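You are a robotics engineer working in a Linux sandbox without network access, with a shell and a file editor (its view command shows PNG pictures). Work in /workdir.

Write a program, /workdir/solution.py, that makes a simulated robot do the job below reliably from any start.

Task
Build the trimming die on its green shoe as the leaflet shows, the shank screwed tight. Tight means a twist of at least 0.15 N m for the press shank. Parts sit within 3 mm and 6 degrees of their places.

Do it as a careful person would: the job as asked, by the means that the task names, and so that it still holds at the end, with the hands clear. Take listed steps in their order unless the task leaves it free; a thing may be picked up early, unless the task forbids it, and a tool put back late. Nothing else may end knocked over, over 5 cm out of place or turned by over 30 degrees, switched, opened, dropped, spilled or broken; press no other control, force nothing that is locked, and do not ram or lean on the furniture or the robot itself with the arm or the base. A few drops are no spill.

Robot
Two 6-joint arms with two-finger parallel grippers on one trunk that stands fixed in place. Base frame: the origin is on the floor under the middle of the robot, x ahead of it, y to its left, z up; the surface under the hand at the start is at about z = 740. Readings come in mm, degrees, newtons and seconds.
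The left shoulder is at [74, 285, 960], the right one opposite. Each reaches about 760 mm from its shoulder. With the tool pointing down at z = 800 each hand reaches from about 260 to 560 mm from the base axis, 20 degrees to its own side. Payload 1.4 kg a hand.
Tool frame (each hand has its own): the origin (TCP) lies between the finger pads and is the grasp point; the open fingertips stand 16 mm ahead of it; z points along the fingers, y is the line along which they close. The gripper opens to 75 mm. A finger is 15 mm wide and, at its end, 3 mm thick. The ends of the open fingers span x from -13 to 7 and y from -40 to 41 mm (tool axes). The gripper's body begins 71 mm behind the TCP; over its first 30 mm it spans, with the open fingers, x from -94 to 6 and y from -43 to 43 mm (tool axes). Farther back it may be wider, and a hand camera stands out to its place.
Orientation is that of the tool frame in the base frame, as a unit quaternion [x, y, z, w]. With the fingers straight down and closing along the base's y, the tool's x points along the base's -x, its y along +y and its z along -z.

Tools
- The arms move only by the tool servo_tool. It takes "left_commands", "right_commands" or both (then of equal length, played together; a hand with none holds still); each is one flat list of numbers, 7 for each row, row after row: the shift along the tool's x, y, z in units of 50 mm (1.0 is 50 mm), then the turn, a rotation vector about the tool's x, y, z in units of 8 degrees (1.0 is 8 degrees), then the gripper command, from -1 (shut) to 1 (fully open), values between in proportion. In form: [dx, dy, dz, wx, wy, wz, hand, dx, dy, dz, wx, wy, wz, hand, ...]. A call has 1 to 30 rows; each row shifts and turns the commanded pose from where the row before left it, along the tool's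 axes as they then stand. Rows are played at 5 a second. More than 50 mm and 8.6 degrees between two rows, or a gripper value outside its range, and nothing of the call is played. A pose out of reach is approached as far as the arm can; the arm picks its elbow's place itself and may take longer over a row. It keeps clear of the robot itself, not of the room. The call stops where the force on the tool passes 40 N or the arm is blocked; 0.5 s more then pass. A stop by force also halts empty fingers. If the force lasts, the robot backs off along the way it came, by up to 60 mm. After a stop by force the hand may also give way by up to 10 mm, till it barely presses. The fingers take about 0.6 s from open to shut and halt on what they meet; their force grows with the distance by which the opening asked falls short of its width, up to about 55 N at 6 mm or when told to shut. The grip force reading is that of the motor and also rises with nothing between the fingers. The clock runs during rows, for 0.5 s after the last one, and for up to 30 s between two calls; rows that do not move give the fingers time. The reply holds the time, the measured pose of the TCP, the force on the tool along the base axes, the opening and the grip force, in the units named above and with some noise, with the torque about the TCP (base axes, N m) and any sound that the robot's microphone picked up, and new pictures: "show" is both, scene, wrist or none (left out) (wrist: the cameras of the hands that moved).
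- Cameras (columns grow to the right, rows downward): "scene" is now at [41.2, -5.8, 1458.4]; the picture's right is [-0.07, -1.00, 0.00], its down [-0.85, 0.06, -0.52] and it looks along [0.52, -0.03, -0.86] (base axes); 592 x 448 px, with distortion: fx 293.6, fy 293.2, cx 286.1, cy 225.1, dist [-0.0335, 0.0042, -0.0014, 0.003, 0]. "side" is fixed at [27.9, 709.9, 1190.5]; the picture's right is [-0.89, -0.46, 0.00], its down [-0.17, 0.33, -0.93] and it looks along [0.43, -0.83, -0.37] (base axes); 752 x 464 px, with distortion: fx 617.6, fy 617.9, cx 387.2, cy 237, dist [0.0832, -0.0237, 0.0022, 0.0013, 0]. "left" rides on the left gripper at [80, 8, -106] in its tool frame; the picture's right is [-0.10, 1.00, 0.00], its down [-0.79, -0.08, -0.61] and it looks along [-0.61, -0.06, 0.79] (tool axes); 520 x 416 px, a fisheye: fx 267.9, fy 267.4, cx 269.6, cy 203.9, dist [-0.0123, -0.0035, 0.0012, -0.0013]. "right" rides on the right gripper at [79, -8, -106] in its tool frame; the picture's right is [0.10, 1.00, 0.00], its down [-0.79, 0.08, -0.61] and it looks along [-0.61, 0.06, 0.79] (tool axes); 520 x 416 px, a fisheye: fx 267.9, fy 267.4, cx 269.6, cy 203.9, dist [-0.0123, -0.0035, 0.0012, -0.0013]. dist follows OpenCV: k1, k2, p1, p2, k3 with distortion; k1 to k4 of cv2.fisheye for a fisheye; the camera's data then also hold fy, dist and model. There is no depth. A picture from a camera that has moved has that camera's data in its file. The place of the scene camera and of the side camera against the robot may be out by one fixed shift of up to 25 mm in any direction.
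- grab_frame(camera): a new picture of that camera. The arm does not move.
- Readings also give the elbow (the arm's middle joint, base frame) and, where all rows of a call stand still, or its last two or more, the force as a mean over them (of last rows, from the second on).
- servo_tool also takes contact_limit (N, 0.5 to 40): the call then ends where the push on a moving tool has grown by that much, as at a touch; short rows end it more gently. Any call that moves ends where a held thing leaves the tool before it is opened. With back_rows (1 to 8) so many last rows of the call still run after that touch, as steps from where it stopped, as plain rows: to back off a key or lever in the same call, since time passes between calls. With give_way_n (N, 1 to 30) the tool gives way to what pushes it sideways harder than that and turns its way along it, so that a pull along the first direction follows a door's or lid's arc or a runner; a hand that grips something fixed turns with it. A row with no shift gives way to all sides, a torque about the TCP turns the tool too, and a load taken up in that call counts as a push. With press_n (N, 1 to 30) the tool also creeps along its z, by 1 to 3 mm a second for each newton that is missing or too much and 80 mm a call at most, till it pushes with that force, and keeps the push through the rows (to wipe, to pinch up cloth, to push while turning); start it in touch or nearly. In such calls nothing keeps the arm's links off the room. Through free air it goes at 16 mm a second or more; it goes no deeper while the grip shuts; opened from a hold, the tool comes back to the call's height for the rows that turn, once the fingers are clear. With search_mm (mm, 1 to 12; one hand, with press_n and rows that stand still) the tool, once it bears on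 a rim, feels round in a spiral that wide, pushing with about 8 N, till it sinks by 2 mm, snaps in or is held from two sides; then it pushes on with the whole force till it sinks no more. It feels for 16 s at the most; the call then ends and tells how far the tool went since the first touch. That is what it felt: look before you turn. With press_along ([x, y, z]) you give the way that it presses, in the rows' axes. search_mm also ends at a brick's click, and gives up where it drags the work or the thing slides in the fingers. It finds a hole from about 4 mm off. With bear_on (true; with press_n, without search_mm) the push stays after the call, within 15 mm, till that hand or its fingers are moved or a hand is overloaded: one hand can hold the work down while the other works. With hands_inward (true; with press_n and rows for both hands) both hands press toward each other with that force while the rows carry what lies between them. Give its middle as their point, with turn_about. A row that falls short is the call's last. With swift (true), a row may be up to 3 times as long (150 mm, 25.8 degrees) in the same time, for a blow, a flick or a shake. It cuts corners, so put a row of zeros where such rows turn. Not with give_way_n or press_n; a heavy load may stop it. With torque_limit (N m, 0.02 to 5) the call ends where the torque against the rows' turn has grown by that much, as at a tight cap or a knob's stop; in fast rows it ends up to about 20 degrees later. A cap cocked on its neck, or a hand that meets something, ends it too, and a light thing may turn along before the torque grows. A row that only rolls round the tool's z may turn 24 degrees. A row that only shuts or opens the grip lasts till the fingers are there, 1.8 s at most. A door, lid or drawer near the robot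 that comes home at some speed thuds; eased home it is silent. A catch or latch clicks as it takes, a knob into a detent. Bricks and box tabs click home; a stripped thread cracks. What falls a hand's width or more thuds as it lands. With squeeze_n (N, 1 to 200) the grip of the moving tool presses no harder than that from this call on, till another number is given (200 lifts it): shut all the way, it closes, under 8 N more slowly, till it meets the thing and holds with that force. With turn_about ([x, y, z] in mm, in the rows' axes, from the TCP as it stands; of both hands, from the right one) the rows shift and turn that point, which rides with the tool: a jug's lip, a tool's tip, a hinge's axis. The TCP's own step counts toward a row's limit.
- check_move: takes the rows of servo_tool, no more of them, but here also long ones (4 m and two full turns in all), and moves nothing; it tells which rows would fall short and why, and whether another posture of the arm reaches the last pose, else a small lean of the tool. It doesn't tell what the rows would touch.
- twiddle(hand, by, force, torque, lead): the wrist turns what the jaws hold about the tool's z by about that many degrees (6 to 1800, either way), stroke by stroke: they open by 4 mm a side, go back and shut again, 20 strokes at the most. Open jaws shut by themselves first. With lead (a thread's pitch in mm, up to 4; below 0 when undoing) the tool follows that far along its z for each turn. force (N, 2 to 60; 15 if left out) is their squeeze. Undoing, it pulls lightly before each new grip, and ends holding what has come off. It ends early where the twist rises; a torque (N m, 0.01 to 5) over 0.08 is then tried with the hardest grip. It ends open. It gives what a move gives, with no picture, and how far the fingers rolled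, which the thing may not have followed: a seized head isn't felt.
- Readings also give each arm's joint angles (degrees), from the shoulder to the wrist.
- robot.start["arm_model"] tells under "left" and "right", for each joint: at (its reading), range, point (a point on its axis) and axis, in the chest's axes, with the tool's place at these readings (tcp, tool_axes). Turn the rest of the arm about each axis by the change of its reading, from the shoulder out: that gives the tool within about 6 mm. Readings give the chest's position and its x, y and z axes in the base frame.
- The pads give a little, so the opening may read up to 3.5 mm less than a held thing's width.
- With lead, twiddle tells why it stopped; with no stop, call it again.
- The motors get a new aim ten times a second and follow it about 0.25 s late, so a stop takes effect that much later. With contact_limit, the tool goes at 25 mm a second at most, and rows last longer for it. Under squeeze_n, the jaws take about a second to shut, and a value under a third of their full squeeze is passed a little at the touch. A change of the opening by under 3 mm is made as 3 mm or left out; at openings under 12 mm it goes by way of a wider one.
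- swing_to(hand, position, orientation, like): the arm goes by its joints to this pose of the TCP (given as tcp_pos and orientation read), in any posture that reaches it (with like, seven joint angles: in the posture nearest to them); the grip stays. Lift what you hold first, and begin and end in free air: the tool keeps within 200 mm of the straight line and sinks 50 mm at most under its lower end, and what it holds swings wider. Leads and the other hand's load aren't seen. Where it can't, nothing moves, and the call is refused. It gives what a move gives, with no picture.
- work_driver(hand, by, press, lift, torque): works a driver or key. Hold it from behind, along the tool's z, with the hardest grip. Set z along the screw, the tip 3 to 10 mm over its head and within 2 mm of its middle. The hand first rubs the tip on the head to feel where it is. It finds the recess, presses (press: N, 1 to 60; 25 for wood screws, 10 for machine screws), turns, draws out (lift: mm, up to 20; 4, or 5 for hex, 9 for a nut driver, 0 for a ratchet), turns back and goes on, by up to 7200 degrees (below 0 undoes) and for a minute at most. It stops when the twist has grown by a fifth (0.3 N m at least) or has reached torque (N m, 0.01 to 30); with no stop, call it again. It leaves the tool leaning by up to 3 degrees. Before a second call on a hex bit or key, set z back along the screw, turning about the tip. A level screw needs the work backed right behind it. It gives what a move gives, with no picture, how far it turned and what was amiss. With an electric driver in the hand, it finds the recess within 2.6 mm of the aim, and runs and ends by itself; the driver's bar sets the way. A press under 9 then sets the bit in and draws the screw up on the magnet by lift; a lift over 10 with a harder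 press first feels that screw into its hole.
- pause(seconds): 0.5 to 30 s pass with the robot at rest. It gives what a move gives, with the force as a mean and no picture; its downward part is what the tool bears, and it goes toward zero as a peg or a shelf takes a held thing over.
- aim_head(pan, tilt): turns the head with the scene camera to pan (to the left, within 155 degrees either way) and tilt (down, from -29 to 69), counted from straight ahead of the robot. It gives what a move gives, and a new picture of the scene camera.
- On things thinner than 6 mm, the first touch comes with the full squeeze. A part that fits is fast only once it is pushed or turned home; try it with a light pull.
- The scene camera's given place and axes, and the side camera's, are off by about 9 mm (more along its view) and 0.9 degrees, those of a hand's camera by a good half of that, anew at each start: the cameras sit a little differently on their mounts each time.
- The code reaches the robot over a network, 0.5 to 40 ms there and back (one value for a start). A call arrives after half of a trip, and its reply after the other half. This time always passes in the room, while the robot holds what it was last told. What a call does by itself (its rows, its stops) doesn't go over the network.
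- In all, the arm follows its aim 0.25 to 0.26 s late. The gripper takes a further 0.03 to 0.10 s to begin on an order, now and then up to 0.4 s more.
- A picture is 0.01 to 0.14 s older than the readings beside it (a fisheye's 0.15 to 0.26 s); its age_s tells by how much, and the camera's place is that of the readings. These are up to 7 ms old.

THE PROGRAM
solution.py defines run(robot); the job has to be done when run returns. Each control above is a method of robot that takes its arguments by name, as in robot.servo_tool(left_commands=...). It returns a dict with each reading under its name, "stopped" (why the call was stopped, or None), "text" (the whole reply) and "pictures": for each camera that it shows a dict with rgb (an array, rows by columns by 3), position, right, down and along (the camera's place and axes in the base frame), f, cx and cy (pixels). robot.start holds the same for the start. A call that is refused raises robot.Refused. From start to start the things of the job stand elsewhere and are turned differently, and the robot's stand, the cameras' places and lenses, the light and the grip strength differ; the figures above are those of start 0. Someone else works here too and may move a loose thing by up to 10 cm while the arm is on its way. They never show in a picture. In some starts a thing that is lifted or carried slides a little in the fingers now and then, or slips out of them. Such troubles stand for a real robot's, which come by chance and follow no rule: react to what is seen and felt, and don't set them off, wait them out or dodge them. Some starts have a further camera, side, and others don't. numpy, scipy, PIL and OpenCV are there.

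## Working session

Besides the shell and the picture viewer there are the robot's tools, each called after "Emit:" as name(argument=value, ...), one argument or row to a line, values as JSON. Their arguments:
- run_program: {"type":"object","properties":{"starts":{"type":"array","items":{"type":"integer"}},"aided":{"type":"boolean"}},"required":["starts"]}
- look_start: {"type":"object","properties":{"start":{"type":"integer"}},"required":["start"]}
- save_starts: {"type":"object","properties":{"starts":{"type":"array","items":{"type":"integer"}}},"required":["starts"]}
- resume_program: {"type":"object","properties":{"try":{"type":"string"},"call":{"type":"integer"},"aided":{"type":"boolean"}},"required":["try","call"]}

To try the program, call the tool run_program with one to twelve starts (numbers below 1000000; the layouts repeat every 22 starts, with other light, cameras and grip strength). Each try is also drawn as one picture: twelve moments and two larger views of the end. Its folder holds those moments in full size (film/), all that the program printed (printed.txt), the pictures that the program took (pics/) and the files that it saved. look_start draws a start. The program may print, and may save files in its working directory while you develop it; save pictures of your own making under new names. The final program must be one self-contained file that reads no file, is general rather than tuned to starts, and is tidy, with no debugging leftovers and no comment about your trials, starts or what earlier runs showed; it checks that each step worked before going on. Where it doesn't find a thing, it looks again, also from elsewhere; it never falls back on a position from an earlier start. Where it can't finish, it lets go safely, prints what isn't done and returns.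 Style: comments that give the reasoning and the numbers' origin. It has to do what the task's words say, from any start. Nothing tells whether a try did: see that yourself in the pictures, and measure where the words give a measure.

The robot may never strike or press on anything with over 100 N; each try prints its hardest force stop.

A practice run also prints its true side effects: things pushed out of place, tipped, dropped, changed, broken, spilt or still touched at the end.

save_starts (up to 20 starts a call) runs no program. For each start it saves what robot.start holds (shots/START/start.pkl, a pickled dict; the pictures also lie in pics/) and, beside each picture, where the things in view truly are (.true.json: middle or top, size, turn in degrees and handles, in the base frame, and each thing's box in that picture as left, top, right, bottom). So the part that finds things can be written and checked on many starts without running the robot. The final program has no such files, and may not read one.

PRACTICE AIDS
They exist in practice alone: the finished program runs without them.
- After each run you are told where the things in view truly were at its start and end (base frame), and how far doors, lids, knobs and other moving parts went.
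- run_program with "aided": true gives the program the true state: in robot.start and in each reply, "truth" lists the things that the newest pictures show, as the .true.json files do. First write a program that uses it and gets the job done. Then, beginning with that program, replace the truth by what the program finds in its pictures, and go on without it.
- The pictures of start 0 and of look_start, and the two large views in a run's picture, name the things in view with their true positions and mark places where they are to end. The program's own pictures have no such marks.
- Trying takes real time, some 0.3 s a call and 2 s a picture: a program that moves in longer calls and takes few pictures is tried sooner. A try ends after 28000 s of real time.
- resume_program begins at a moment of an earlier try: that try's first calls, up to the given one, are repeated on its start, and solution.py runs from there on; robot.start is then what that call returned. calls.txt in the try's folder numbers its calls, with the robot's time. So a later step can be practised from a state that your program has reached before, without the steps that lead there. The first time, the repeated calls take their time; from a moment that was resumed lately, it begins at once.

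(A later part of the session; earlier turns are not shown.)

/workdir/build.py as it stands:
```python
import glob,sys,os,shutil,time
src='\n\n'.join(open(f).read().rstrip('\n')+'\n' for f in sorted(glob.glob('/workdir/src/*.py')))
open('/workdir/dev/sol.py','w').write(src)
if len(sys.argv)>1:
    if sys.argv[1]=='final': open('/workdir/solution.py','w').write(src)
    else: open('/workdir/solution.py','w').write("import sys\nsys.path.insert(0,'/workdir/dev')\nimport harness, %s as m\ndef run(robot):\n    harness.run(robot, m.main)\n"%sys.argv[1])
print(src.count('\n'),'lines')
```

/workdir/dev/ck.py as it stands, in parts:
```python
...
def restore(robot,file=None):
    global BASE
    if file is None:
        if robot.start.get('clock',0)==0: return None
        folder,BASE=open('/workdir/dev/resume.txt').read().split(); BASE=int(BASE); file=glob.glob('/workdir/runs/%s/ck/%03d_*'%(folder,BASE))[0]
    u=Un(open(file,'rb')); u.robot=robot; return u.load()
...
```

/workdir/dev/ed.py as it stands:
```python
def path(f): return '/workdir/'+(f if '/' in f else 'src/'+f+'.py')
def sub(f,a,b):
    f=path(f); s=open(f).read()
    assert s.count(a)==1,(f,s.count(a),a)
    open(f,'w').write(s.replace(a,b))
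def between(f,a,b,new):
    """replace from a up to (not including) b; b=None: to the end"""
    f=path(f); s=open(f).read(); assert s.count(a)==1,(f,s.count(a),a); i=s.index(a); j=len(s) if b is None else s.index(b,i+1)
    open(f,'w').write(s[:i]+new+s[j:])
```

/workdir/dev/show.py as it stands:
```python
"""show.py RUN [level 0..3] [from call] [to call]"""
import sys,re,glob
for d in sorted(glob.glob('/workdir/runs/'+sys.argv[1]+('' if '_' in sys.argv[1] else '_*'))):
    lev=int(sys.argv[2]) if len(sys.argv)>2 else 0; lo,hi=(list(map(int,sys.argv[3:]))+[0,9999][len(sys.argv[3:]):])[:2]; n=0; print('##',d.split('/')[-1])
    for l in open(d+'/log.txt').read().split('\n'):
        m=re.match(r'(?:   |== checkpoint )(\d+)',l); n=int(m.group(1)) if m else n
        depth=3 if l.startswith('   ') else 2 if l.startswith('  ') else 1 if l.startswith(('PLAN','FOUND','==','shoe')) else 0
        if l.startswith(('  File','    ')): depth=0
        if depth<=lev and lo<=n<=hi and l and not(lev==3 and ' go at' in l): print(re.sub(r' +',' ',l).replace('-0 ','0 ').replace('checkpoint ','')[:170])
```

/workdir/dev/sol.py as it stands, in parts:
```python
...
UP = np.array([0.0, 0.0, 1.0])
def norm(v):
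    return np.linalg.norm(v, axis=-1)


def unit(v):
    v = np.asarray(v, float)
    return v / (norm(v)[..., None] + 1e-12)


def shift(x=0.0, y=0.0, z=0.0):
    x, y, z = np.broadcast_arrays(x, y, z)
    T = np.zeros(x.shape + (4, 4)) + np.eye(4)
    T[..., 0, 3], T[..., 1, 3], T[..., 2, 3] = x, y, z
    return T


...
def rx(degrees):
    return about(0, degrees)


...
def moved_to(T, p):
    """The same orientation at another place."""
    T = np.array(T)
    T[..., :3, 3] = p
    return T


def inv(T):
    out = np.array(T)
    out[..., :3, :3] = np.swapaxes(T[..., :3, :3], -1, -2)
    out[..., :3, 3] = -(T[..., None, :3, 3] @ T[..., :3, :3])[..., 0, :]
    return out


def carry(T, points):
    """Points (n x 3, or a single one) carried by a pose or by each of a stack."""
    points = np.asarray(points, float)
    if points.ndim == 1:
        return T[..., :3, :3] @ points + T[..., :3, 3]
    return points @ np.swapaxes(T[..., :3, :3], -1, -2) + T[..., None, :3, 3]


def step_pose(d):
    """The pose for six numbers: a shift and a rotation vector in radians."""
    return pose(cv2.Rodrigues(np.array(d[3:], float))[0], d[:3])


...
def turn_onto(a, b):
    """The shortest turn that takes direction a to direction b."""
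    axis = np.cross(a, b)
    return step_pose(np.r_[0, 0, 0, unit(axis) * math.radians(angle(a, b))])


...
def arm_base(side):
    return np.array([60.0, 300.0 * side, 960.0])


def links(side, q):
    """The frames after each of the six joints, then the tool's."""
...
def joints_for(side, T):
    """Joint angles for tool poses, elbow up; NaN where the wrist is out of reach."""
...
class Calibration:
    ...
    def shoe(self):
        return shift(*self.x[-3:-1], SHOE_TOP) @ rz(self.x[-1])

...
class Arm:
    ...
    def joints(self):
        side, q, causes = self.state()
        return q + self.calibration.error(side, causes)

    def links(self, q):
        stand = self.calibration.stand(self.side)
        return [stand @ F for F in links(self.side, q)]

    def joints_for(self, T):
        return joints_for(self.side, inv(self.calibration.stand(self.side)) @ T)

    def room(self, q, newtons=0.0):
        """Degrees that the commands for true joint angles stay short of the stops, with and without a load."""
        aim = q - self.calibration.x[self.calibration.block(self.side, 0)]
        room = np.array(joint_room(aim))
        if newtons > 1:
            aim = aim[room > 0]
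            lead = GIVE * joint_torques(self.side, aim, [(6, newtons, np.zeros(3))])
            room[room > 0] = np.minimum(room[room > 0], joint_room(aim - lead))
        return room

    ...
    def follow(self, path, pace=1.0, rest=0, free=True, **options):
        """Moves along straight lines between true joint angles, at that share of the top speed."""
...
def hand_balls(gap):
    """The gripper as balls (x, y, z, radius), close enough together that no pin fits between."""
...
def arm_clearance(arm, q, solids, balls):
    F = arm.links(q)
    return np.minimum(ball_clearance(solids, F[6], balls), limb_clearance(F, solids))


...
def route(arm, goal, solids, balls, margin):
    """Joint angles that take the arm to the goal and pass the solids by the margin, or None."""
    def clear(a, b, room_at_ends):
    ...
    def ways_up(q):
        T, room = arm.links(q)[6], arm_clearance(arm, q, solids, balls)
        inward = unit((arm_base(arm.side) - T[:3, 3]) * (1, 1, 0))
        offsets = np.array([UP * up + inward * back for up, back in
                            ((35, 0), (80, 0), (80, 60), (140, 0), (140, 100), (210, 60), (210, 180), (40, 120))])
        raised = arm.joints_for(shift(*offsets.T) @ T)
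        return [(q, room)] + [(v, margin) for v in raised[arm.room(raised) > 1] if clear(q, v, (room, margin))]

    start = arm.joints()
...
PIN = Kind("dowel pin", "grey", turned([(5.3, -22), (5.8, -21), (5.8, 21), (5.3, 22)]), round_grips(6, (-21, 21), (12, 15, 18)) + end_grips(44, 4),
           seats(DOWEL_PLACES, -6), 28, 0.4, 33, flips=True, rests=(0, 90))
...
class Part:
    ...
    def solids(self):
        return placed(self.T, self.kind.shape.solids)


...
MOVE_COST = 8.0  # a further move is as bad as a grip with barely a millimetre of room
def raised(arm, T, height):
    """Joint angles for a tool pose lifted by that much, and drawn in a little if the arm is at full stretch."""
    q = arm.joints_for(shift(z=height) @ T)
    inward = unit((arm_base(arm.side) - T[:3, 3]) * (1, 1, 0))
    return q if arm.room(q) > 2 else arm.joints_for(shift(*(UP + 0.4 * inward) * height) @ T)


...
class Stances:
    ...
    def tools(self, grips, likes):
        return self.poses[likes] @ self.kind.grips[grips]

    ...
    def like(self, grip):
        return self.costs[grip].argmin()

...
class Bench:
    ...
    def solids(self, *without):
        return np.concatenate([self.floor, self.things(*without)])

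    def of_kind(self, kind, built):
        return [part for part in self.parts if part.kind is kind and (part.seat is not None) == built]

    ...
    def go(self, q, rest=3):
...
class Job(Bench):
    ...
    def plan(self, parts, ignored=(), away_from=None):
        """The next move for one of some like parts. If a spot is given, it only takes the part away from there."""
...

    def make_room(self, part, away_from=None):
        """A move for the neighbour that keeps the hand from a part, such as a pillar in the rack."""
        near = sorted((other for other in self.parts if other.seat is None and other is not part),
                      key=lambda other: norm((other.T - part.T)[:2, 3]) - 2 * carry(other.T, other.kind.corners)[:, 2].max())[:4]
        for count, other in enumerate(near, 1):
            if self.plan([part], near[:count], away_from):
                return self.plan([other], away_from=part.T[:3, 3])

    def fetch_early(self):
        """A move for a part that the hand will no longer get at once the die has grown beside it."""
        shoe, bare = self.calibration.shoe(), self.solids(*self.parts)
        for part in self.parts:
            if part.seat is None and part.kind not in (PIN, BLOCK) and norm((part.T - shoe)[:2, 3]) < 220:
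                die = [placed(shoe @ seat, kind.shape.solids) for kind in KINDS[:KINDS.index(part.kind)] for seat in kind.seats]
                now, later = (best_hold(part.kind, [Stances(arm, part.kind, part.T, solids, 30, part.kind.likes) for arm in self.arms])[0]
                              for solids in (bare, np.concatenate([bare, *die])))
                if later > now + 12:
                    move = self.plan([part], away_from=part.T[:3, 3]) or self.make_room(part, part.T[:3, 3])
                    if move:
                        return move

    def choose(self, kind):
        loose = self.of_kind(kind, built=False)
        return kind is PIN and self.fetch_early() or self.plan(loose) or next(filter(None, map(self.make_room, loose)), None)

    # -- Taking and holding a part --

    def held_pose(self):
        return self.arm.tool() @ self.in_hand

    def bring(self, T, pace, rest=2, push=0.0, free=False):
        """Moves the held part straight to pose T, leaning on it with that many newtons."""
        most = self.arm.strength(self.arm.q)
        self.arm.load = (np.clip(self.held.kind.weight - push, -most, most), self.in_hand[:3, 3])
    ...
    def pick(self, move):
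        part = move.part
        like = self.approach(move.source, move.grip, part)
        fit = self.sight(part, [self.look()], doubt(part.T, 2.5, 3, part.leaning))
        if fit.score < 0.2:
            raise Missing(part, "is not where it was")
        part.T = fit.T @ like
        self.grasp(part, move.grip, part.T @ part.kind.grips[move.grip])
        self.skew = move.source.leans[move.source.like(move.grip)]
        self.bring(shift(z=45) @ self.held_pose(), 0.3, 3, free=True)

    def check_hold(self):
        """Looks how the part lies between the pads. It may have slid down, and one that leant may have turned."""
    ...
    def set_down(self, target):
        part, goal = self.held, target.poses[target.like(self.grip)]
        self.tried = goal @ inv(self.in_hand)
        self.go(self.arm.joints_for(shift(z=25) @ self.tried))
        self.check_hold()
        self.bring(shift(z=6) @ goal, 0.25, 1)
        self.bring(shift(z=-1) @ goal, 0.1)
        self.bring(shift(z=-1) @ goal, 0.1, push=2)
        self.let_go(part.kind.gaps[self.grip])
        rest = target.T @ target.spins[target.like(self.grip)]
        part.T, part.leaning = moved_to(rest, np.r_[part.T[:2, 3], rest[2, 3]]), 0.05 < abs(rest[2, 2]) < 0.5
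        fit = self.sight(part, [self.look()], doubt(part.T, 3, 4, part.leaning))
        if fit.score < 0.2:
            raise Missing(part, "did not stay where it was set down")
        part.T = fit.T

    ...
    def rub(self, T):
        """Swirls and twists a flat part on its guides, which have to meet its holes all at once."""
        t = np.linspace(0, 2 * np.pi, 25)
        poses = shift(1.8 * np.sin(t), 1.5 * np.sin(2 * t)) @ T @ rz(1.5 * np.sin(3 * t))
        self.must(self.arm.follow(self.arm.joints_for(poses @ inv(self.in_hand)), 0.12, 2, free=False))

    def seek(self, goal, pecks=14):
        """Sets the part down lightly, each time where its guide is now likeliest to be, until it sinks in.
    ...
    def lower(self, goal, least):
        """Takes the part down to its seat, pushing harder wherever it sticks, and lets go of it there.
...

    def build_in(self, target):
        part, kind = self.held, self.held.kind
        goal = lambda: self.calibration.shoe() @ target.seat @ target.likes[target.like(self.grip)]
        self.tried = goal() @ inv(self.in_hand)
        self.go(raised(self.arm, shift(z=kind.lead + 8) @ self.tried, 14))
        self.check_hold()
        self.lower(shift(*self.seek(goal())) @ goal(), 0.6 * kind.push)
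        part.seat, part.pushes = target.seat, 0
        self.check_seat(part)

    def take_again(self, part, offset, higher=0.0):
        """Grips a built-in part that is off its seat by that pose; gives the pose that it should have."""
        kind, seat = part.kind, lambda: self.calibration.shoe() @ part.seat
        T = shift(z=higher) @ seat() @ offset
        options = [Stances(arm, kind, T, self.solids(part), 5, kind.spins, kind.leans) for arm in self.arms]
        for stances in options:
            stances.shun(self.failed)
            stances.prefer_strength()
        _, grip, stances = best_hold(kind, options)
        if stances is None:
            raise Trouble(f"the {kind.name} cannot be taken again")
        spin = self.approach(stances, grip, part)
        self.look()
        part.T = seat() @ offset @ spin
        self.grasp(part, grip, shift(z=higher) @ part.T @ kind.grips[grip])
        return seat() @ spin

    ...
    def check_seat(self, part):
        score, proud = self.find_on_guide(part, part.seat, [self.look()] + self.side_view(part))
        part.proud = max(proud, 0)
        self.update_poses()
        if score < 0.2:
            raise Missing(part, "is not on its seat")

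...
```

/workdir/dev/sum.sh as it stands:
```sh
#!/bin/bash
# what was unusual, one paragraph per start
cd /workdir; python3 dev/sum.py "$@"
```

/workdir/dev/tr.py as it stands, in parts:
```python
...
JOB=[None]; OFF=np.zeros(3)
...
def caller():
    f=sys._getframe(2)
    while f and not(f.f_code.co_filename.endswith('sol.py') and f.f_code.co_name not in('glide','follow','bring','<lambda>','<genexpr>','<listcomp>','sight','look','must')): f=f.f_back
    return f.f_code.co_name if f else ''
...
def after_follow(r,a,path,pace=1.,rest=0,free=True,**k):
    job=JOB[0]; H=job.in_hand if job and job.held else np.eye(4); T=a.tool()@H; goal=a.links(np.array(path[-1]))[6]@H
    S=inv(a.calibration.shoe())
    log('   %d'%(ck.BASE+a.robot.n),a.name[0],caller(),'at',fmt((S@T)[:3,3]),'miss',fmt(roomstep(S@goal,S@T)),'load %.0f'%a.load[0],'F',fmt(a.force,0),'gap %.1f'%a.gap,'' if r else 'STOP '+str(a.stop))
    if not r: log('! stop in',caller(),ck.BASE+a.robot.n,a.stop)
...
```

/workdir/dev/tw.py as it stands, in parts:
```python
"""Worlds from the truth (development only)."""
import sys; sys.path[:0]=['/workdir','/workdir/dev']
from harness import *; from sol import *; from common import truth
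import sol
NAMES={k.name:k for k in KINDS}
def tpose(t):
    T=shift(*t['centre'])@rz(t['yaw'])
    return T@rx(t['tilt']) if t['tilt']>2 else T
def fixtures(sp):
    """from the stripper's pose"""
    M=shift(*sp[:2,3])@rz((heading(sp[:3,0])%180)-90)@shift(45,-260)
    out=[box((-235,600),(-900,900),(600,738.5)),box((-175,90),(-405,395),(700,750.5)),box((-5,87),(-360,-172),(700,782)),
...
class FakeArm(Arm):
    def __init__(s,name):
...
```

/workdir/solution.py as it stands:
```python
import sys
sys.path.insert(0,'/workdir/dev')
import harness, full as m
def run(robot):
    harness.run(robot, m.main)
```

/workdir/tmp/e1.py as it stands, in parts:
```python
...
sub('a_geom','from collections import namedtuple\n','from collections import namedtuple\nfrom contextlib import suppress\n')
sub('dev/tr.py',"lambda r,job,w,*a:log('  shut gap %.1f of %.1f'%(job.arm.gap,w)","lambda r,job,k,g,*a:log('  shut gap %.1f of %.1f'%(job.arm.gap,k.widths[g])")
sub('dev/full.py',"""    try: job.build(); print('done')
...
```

Emit:
run_program(
  starts=[2,16,1,15,17,19],
  aided=true,
)

```text
start 2: the program ran to its end; ended at 919 s after 486 calls; force stops 0; side effects: die holder is still touched; picture: runs/035_start2/film.png
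truly, at the start (base frame, mm): die shoe middle [576.0, 51.0, 768.0], turned -90.0 degrees; dowel pin middle [720.0, -214.0, 762.0], turned 162.0 degrees; dowel pin middle [477.0, -239.0, 774.0], turned -179.0 degrees; dowel pin middle [503.0, -328.0, 774.0], turned -106.0 degrees; dowel pin middle [445.0, -342.0, 774.0], turned -66.0 degrees; die block middle [461.0, 477.0, 757.0], turned 118.0 degrees; guide pillar middle [644.0, -164.0, 819.0], turned -90.0 degrees; stop collar middle [483.0, 159.0, 764.0], turned -6.0 degrees; die spring middle [365.0, -6.0, 753.0], turned 93.0 degrees; guide bush middle [362.0, -90.0, 749.0], turned 5.0 degrees; die block middle [429.0, 288.0, 761.0], turned 168.0 degrees; guide pillar middle [645.0, -264.0, 819.0], turned -90.0 degrees; stop collar middle [383.0, -182.0, 753.0], turned -87.0 degrees; die spring middle [439.0, -70.0, 766.0], turned -127.0 degrees; guide bush middle [407.0, -295.0, 761.0], turned -150.0 degrees; stripper plate middle [530.0, 310.0, 764.0], turned -90.0 degrees
truly, at the end (base frame, mm): die shoe middle [576.0, 51.0, 768.0], turned -90.0 degrees; dowel pin middle [601.0, 89.0, 778.0], turned 178.0 degrees; dowel pin middle [551.0, 88.0, 779.0], turned 142.0 degrees; dowel pin middle [602.0, 13.0, 778.0], turned -68.0 degrees; dowel pin middle [552.0, 12.0, 778.0], turned -28.0 degrees; die block middle [557.0, 50.0, 793.0], turned -90.0 degrees; guide pillar middle [576.0, 127.0, 817.0], turned -134.0 degrees; stop collar middle [575.0, 127.0, 796.0], turned -53.0 degrees; die spring middle [576.0, -25.0, 830.0], turned 135.0 degrees; guide bush middle [362.0, -90.0, 749.0], turned 5.0 degrees; die block middle [596.0, 51.0, 793.0], turned 90.0 degrees; guide pillar middle [577.0, -25.0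, 817.0], turned -86.0 degrees; stop collar middle [577.0, -26.0, 796.0], turned -20.0 degrees; die spring middle [575.0, 126.0, 830.0], turned -76.0 degrees; guide bush middle [407.0, -295.0, 761.0], turned -150.0 degrees; stripper plate middle [576.0, 50.0, 812.0], turned -90.0 degrees
  r = _umath_linalg.det(a, signature=signature)
.py", line 172, in _raise_linalgerror_svd_nonconvergence
    raise LinAlgError("SVD did not converge")
numpy.linalg.LinAlgError: SVD did not converge

calls 486 clock 919.3 cpu 54 MB 378

start 16: the program ran to its end; ended at 1520 s after 817 calls; force stops 0; side effects: none; picture: runs/035_start16/film.png
truly, at the start (base frame, mm): die shoe middle [580.0, -70.0, 768.0], turned -90.0 degrees; dowel pin middle [382.0, -396.0, 762.0], turned 145.0 degrees; dowel pin middle [370.0, -279.0, 762.0], turned 166.0 degrees; dowel pin middle [739.0, -363.0, 762.0], turned -96.0 degrees; dowel pin middle [481.0, -214.0, 774.0], turned 147.0 degrees; die block middle [450.0, 260.0, 761.0], turned -90.0 degrees; guide pillar middle [646.0, -285.0, 819.0], turned -90.0 degrees; stop collar middle [431.0, -324.0, 764.0], turned -114.0 degrees; die spring middle [418.0, -142.0, 766.0], turned -177.0 degrees; guide bush middle [663.0, -101.0, 761.0], turned 179.0 degrees; die block middle [415.0, 32.0, 761.0], turned -169.0 degrees; guide pillar middle [646.0, -385.0, 819.0], turned -90.0 degrees; stop collar middle [413.0, -435.0, 764.0], turned -150.0 degrees; die spring middle [699.0, -320.0, 754.0], turned 145.0 degrees; guide bush middle [503.0, -410.0, 761.0], turned 106.0 degrees; stripper plate middle [535.0, 190.0, 764.0], turned -90.0 degrees
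truly, at the end (base frame, mm): die shoe middle [580.0, -70.0, 768.0], turned -90.0 degrees; dowel pin middle [555.0, -32.0, 778.0], turned -17.0 degrees; dowel pin middle [555.0, -108.0, 778.0], turned 166.0 degrees; dowel pin middle [605.0, -32.0, 778.0], turned -135.0 degrees; dowel pin middle [605.0, -108.0, 778.0], turned -150.0 degrees; die block middle [560.0, -71.0, 793.0], turned -90.0 degrees; guide pillar middle [580.0, -146.0, 817.0], turned -89.0 degrees; stop collar middle [580.0, 6.0, 796.0], turned 7.0 degrees; die spring middle [580.0, -146.0, 830.0], turned 130.0 degrees; guide bush middle [580.0, 5.0, 854.0], turned 154.0 degrees; die block middle [600.0, -70.0, 793.0], turned 90.0 degrees; guide pillar middle [580.0, 6.0, 817.0], turned -135.0 degrees; stop collar middle [580.0, -146.0, 796.0], turned -139.0 degrees; die spring middle [581.0, 6.0, 830.0], turned -174.0 degrees; guide bush middle [580.0, -147.0, 854.0], turned 102.0 degrees; stripper plate middle [580.0, -70.0, 812.0], turned 90.0 degrees
done
calls 817 clock 1519.9 cpu 62 MB 543

start 1: the program ran to its end; ended at 1190 s after 616 calls; force stops 0; side effects: none; picture: runs/035_start1/film.png
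truly, at the start (base frame, mm): die shoe middle [529.0, -39.0, 768.0], turned 91.0 degrees; dowel pin middle [358.0, -352.0, 774.0], turned 149.0 degrees; dowel pin middle [589.0, -200.0, 774.0], turned -72.0 degrees; dowel pin middle [575.0, -443.0, 774.0], turned 74.0 degrees; dowel pin middle [350.0, -439.0, 774.0], turned 168.0 degrees; die block middle [328.0, 238.0, 761.0], turned 77.0 degrees; guide pillar middle [576.0, -288.0, 819.0], turned -88.0 degrees; stop collar middle [344.0, -396.0, 764.0], turned 174.0 degrees; die spring middle [311.0, -74.0, 754.0], turned 71.0 degrees; guide bush middle [340.0, -131.0, 761.0], turned 88.0 degrees; die block middle [321.0, 93.0, 761.0], turned 152.0 degrees; guide pillar middle [580.0, -388.0, 819.0], turned -88.0 degrees; stop collar middle [408.0, -227.0, 764.0], turned -58.0 degrees; die spring middle [440.0, -273.0, 766.0], turned 7.0 degrees; guide bush middle [322.0, -478.0, 749.0], turned -11.0 degrees; stripper plate middle [448.0, 183.0, 764.0], turned -88.0 degrees
truly, at the end (base frame, mm): die shoe middle [530.0, -39.0, 768.0], turned 91.0 degrees; dowel pin middle [505.0, -78.0, 778.0], turned 167.0 degrees; dowel pin middle [504.0, -2.0, 778.0], turned -21.0 degrees; dowel pin middle [554.0, -1.0, 778.0], turned 110.0 degrees; dowel pin middle [555.0, -77.0, 778.0], turned -150.0 degrees; die block middle [549.0, -39.0, 793.0], turned 90.0 degrees; guide pillar middle [531.0, -116.0, 817.0], turned -89.0 degrees; stop collar middle [530.0, -116.0, 796.0], turned -158.0 degrees; die spring middle [530.0, 37.0, 830.0], turned 176.0 degrees; guide bush middle [530.0, 36.0, 854.0], turned 132.0 degrees; die block middle [510.0, -40.0, 793.0], turned -89.0 degrees; guide pillar middle [529.0, 37.0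, 817.0], turned -60.0 degrees; stop collar middle [529.0, 37.0, 796.0], turned -85.0 degrees; die spring middle [531.0, -116.0, 830.0], turned -30.0 degrees; guide bush middle [532.0, -116.0, 855.0], turned 9.0 degrees; stripper plate middle [530.0, -39.0, 812.0], turned -90.0 degrees
done
calls 616 clock 1189.9 cpu 47 MB 353

start 15: the program ran to its end; ended at 365 s after 176 calls; force stops 0; side effects: none; picture: runs/035_start15/film.png
truly, at the start (base frame, mm): die shoe middle [480.0, -70.0, 768.0], turned -90.0 degrees; dowel pin middle [428.0, -291.0, 774.0], turned -167.0 degrees; dowel pin middle [576.0, -493.0, 746.0], turned 6.0 degrees; dowel pin middle [322.0, -163.0, 774.0], turned -2.0 degrees; dowel pin middle [607.0, -358.0, 762.0], turned -46.0 degrees; die block middle [327.0, 247.0, 761.0], turned -162.0 degrees; guide pillar middle [546.0, -285.0, 819.0], turned -90.0 degrees; stop collar middle [279.0, -96.0, 752.0], turned 107.0 degrees; die spring middle [613.0, -312.0, 754.0], turned -82.0 degrees; guide bush middle [274.0, -362.0, 749.0], turned 69.0 degrees; die block middle [421.0, 335.0, 759.0], turned -180.0 degrees; guide pillar middle [546.0, -385.0, 819.0], turned -90.0 degrees; stop collar middle [393.0, 29.0, 764.0], turned 134.0 degrees; die spring middle [472.0, -496.0, 753.0], turned -174.0 degrees; guide bush middle [359.0, -378.0, 761.0], turned 67.0 degrees; stripper plate middle [435.0, 190.0, 764.0], turned -90.0 degrees
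truly, at the end (base frame, mm): die shoe middle [480.0, -70.0, 768.0], turned -90.0 degrees; dowel pin middle [455.0, -32.0, 778.0], turned 45.0 degrees; dowel pin middle [576.0, -493.0, 746.0], turned 6.0 degrees; dowel pin middle [455.0, -108.0, 778.0], turned 171.0 degrees; dowel pin middle [505.0, -108.0, 778.0], turned -4.0 degrees; die block middle [327.0, 247.0, 761.0], turned -162.0 degrees; guide pillar middle [546.0, -285.0, 819.0], turned -90.0 degrees; stop collar middle [279.0, -96.0, 752.0], turned 107.0 degrees; die spring middle [613.0, -312.0, 754.0], turned -82.0 degrees; guide bush middle [274.0, -362.0, 749.0], turned 69.0 degrees; die block middle [421.0, 336.0, 759.0], turned 180.0 degrees; guide pillar middle [546.0, -385.0, 819.0], turned -90.0 degrees; stop collar middle [393.0, 29.0, 764.0], turned 134.0 degrees; die spring middle [472.0, -496.0, 753.0], turned -174.0 degrees; guide bush middle [359.0, -378.0, 761.0], turned 67.0 degrees; stripper plate middle [435.0, 190.0, 764.0], turned -90.0 degrees
GAVE UP no clear way for the arm
calls 176 clock 365.3 cpu 60 MB 355

start 17: the program ran to its end; ended at 1600 s after 825 calls; force stops 0; side effects: none; picture: runs/035_start17/film.png
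truly, at the start (base frame, mm): die shoe middle [530.0, -20.0, 768.0], turned -90.0 degrees; dowel pin middle [305.0, 29.0, 762.0], turned 47.0 degrees; dowel pin middle [488.0, -328.0, 758.0], turned -95.0 degrees; dowel pin middle [387.0, -109.0, 774.0], turned 8.0 degrees; dowel pin middle [443.0, -121.0, 774.0], turned -44.0 degrees; die block middle [381.0, 310.0, 761.0], turned 111.0 degrees; guide pillar middle [596.0, -235.0, 819.0], turned -90.0 degrees; stop collar middle [365.0, -198.0, 764.0], turned -125.0 degrees; die spring middle [323.0, -115.0, 754.0], turned -16.0 degrees; guide bush middle [371.0, -390.0, 761.0], turned 156.0 degrees; die block middle [343.0, 182.0, 758.0], turned 68.0 degrees; guide pillar middle [596.0, -335.0, 819.0], turned -90.0 degrees; stop collar middle [574.0, -155.0, 764.0], turned 156.0 degrees; die spring middle [478.0, -307.0, 766.0], turned -27.0 degrees; guide bush middle [687.0, -303.0, 749.0], turned -86.0 degrees; stripper plate middle [485.0, 240.0, 764.0], turned -90.0 degrees
truly, at the end (base frame, mm): die shoe middle [530.0, -19.0, 768.0], turned -90.0 degrees; dowel pin middle [505.0, 19.0, 778.0], turned 107.0 degrees; dowel pin middle [555.0, 19.0, 778.0], turned 41.0 degrees; dowel pin middle [505.0, -58.0, 778.0], turned 16.0 degrees; dowel pin middle [555.0, -57.0, 778.0], turned 106.0 degrees; die block middle [510.0, -20.0, 793.0], turned -90.0 degrees; guide pillar middle [530.0, 57.0, 817.0], turned -22.0 degrees; stop collar middle [530.0, -96.0, 796.0], turned -137.0 degrees; die spring middle [531.0, 56.0, 830.0], turned 16.0 degrees; guide bush middle [530.0, -96.0, 855.0], turned 133.0 degrees; die block middle [550.0, -19.0, 793.0], turned 90.0 degrees; guide pillar middle [530.0, -96.0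, 817.0], turned -67.0 degrees; stop collar middle [530.0, 56.0, 796.0], turned 165.0 degrees; die spring middle [529.0, -96.0, 830.0], turned 7.0 degrees; guide bush middle [530.0, 56.0, 854.0], turned 109.0 degrees; stripper plate middle [529.0, -20.0, 812.0], turned -90.0 degrees
done
calls 825 clock 1599.7 cpu 94 MB 439

start 19: the program ran to its end; ended at 315 s after 164 calls; force stops 0; side effects: none; picture: runs/035_start19/film.png
truly, at the start (base frame, mm): die shoe middle [483.0, -89.0, 768.0], turned 71.0 degrees; dowel pin middle [352.0, -477.0, 762.0], turned 63.0 degrees; dowel pin middle [310.0, -269.0, 774.0], turned 171.0 degrees; dowel pin middle [397.0, -330.0, 774.0], turned -1.0 degrees; dowel pin middle [594.0, -408.0, 762.0], turned 81.0 degrees; die block middle [306.0, 352.0, 757.0], turned -44.0 degrees; guide pillar middle [546.0, -285.0, 819.0], turned -90.0 degrees; stop collar middle [339.0, -52.0, 764.0], turned -53.0 degrees; die spring middle [568.0, -463.0, 766.0], turned 171.0 degrees; guide bush middle [432.0, -513.0, 749.0], turned 165.0 degrees; die block middle [320.0, 210.0, 761.0], turned 92.0 degrees; guide pillar middle [546.0, -385.0, 819.0], turned -90.0 degrees; stop collar middle [335.0, -408.0, 764.0], turned -125.0 degrees; die spring middle [282.0, -386.0, 754.0], turned -15.0 degrees; guide bush middle [362.0, -276.0, 761.0], turned 5.0 degrees; stripper plate middle [435.0, 190.0, 764.0], turned -90.0 degrees
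truly, at the end (base frame, mm): die shoe middle [483.0, -89.0, 768.0], turned 71.0 degrees; dowel pin middle [495.0, -133.0, 778.0], turned -72.0 degrees; dowel pin middle [447.0, -117.0, 778.0], turned -140.0 degrees; dowel pin middle [471.0, -45.0, 778.0], turned 58.0 degrees; dowel pin middle [594.0, -408.0, 762.0], turned 81.0 degrees; die block middle [306.0, 352.0, 757.0], turned -44.0 degrees; guide pillar middle [546.0, -285.0, 819.0], turned -90.0 degrees; stop collar middle [339.0, -52.0, 764.0], turned -53.0 degrees; die spring middle [569.0, -464.0, 766.0], turned 171.0 degrees; guide bush middle [432.0, -513.0, 749.0], turned 165.0 degrees; die block middle [320.0, 210.0, 761.0], turned 92.0 degrees; guide pillar middle [546.0, -385.0, 819.0], turned -90.0 degrees; stop collar middle [335.0, -408.0, 764.0], turned -125.0 degrees; die spring middle [282.0, -386.0, 754.0], turned -15.0 degrees; guide bush middle [362.0, -276.0, 761.0], turned 5.0 degrees; stripper plate middle [435.0, 190.0, 764.0], turned -90.0 degrees
  r = _umath_linalg.det(a, signature=signature)
.py", line 172, in _raise_linalgerror_svd_nonconvergence
    raise LinAlgError("SVD did not converge")
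numpy.linalg.LinAlgError: SVD did not converge

calls 164 clock 314.6 cpu 37 MB 363
```

```bash
cd /workdir && dev/sum.sh 035 | cut -c1-700; for s in 2 19; do tail -32 runs/035_start$s/log.txt | grep -a "sol.py\|^   [0-9]" | cut -c1-130 | tail -9; done
```

```text
# 1 shank(l t88 p17) sq-pl(0.3 0.7 -1.8°) sq-pl(-0.1 -1.2 0°) sq-pu(0.0 -1.4 -1.4°) sq-pu(0.1 -0.8 0.4°)
# 15 pin(r t90 p6 to) !175 no clear way for arm | pin(r t90 p6 to) !175 no clear way for arm | pin(r t90 p6 to) !175 no clear way for arm | pin(r t90 p6 to) !175 no clear way for arm | pin(r t90 p6 to) !175 no clear way for arm | pin(r t90 p6 to) !175 no clear way for arm | pin(r t90 p6 to) !175 no clear way for arm | pin(r t90 p6 to) !175 no clear way for arm | pin(r t90 p6 to) !GAVE UP no clear way for arm
# 16 bush(r p37 to) | pillar(r p66 to) | block(r p18 to) | block(r p54) !jump -1 [-4.9 1.4 -3.1 0.9 0 -0.5] q [12 68 37 56 36 -73] load 4 0.55/101 !289 out of reach | block(r p42) !jump -1 [-6.8 1.6 -3.4 1.2 -0.1 -0.8] q [16 69 33 57 50 -73] load 4 0.59/83 | block(r p54) !slide 4.0 | stripper(l p1 to) | stripper(r p41) | plate(l p49 to) | bush(r p43) 1.5e-0.5 !push home | punch(r p67) 3.2 !push home 1.7 | shank(r t89 p47) 3.8 !push home sq-pl(-0.3 1.1 -1.5°) sq-pl(-0.5 -0.3 0.2°) sq-pu(-0.2 -0.2 -1.4°)
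# 17 pin(r t89 p15 to) | pin(l t90 p48) 1.5e0.5 !push home | block(l p18) !jump 1 [10.0 0.2 -0.9 1.7 0.0 1.4] q [36 68 31 68 75 -51] load 4 0.63/56 | collar(r p48) !357 stop collar is not where it was | plate(l p42) !487 held thing left tool !jump 1 [6.1 2.6 0.5 0.4 -0.4 0.4] q [1 52 37 75 72 -45] load 0 0.80/76 | plate(l p48) !slide 4.0 | bush(r p42) 9.0e0 !push home | bush(r p37) !584 held thing left tool | bush(r t54 p37 to) !605 guide bush is not between fingers | bush(r p37) !622 guide bush is not between fingers | bush(r t179 p41 to) | bush(r t180 p54 to) | shank(r t90 p42 to) | shank(l t89 p29) 1.6 sq-pl(0.3 1.3 -1.1°) sq-pl(-0.6 -0.6 0.2°) sq-pu(0.9 0.3 -0.8°)
# 19 pin(r p23)     raise LinAlgError("SVD did not converge") numpy.linalg.LinAlgError: SVD did not converge
# 2 pillar(r p66 to) | pin(r p49 to) | block(l p54) !jump 1 [-6.2 2.0 -3.4 0 -0.4 -0.6] q [14 69 38 52 39 -70] load 4 0.53/115 | stripper(l p42) | plate(l p18)     raise LinAlgError("SVD did not converge") numpy.linalg.LinAlgError: SVD did not converge
  File "/workdir/dev/sol.py", line 2084, in step
  File "/workdir/dev/sol.py", line 1962, in build_in
  File "/workdir/dev/sol.py", line 1910, in seek
  File "/workdir/dev/sol.py", line 1799, in bring
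  File "/workdir/dev/sol.py", line 864, in glide
  File "/workdir/dev/sol.py", line 2083, in step
  File "/workdir/dev/sol.py", line 1839, in pick
  File "/workdir/dev/sol.py", line 1822, in grasp
  File "/workdir/dev/sol.py", line 869, in reach
  File "/workdir/dev/sol.py", line 864, in glide
```

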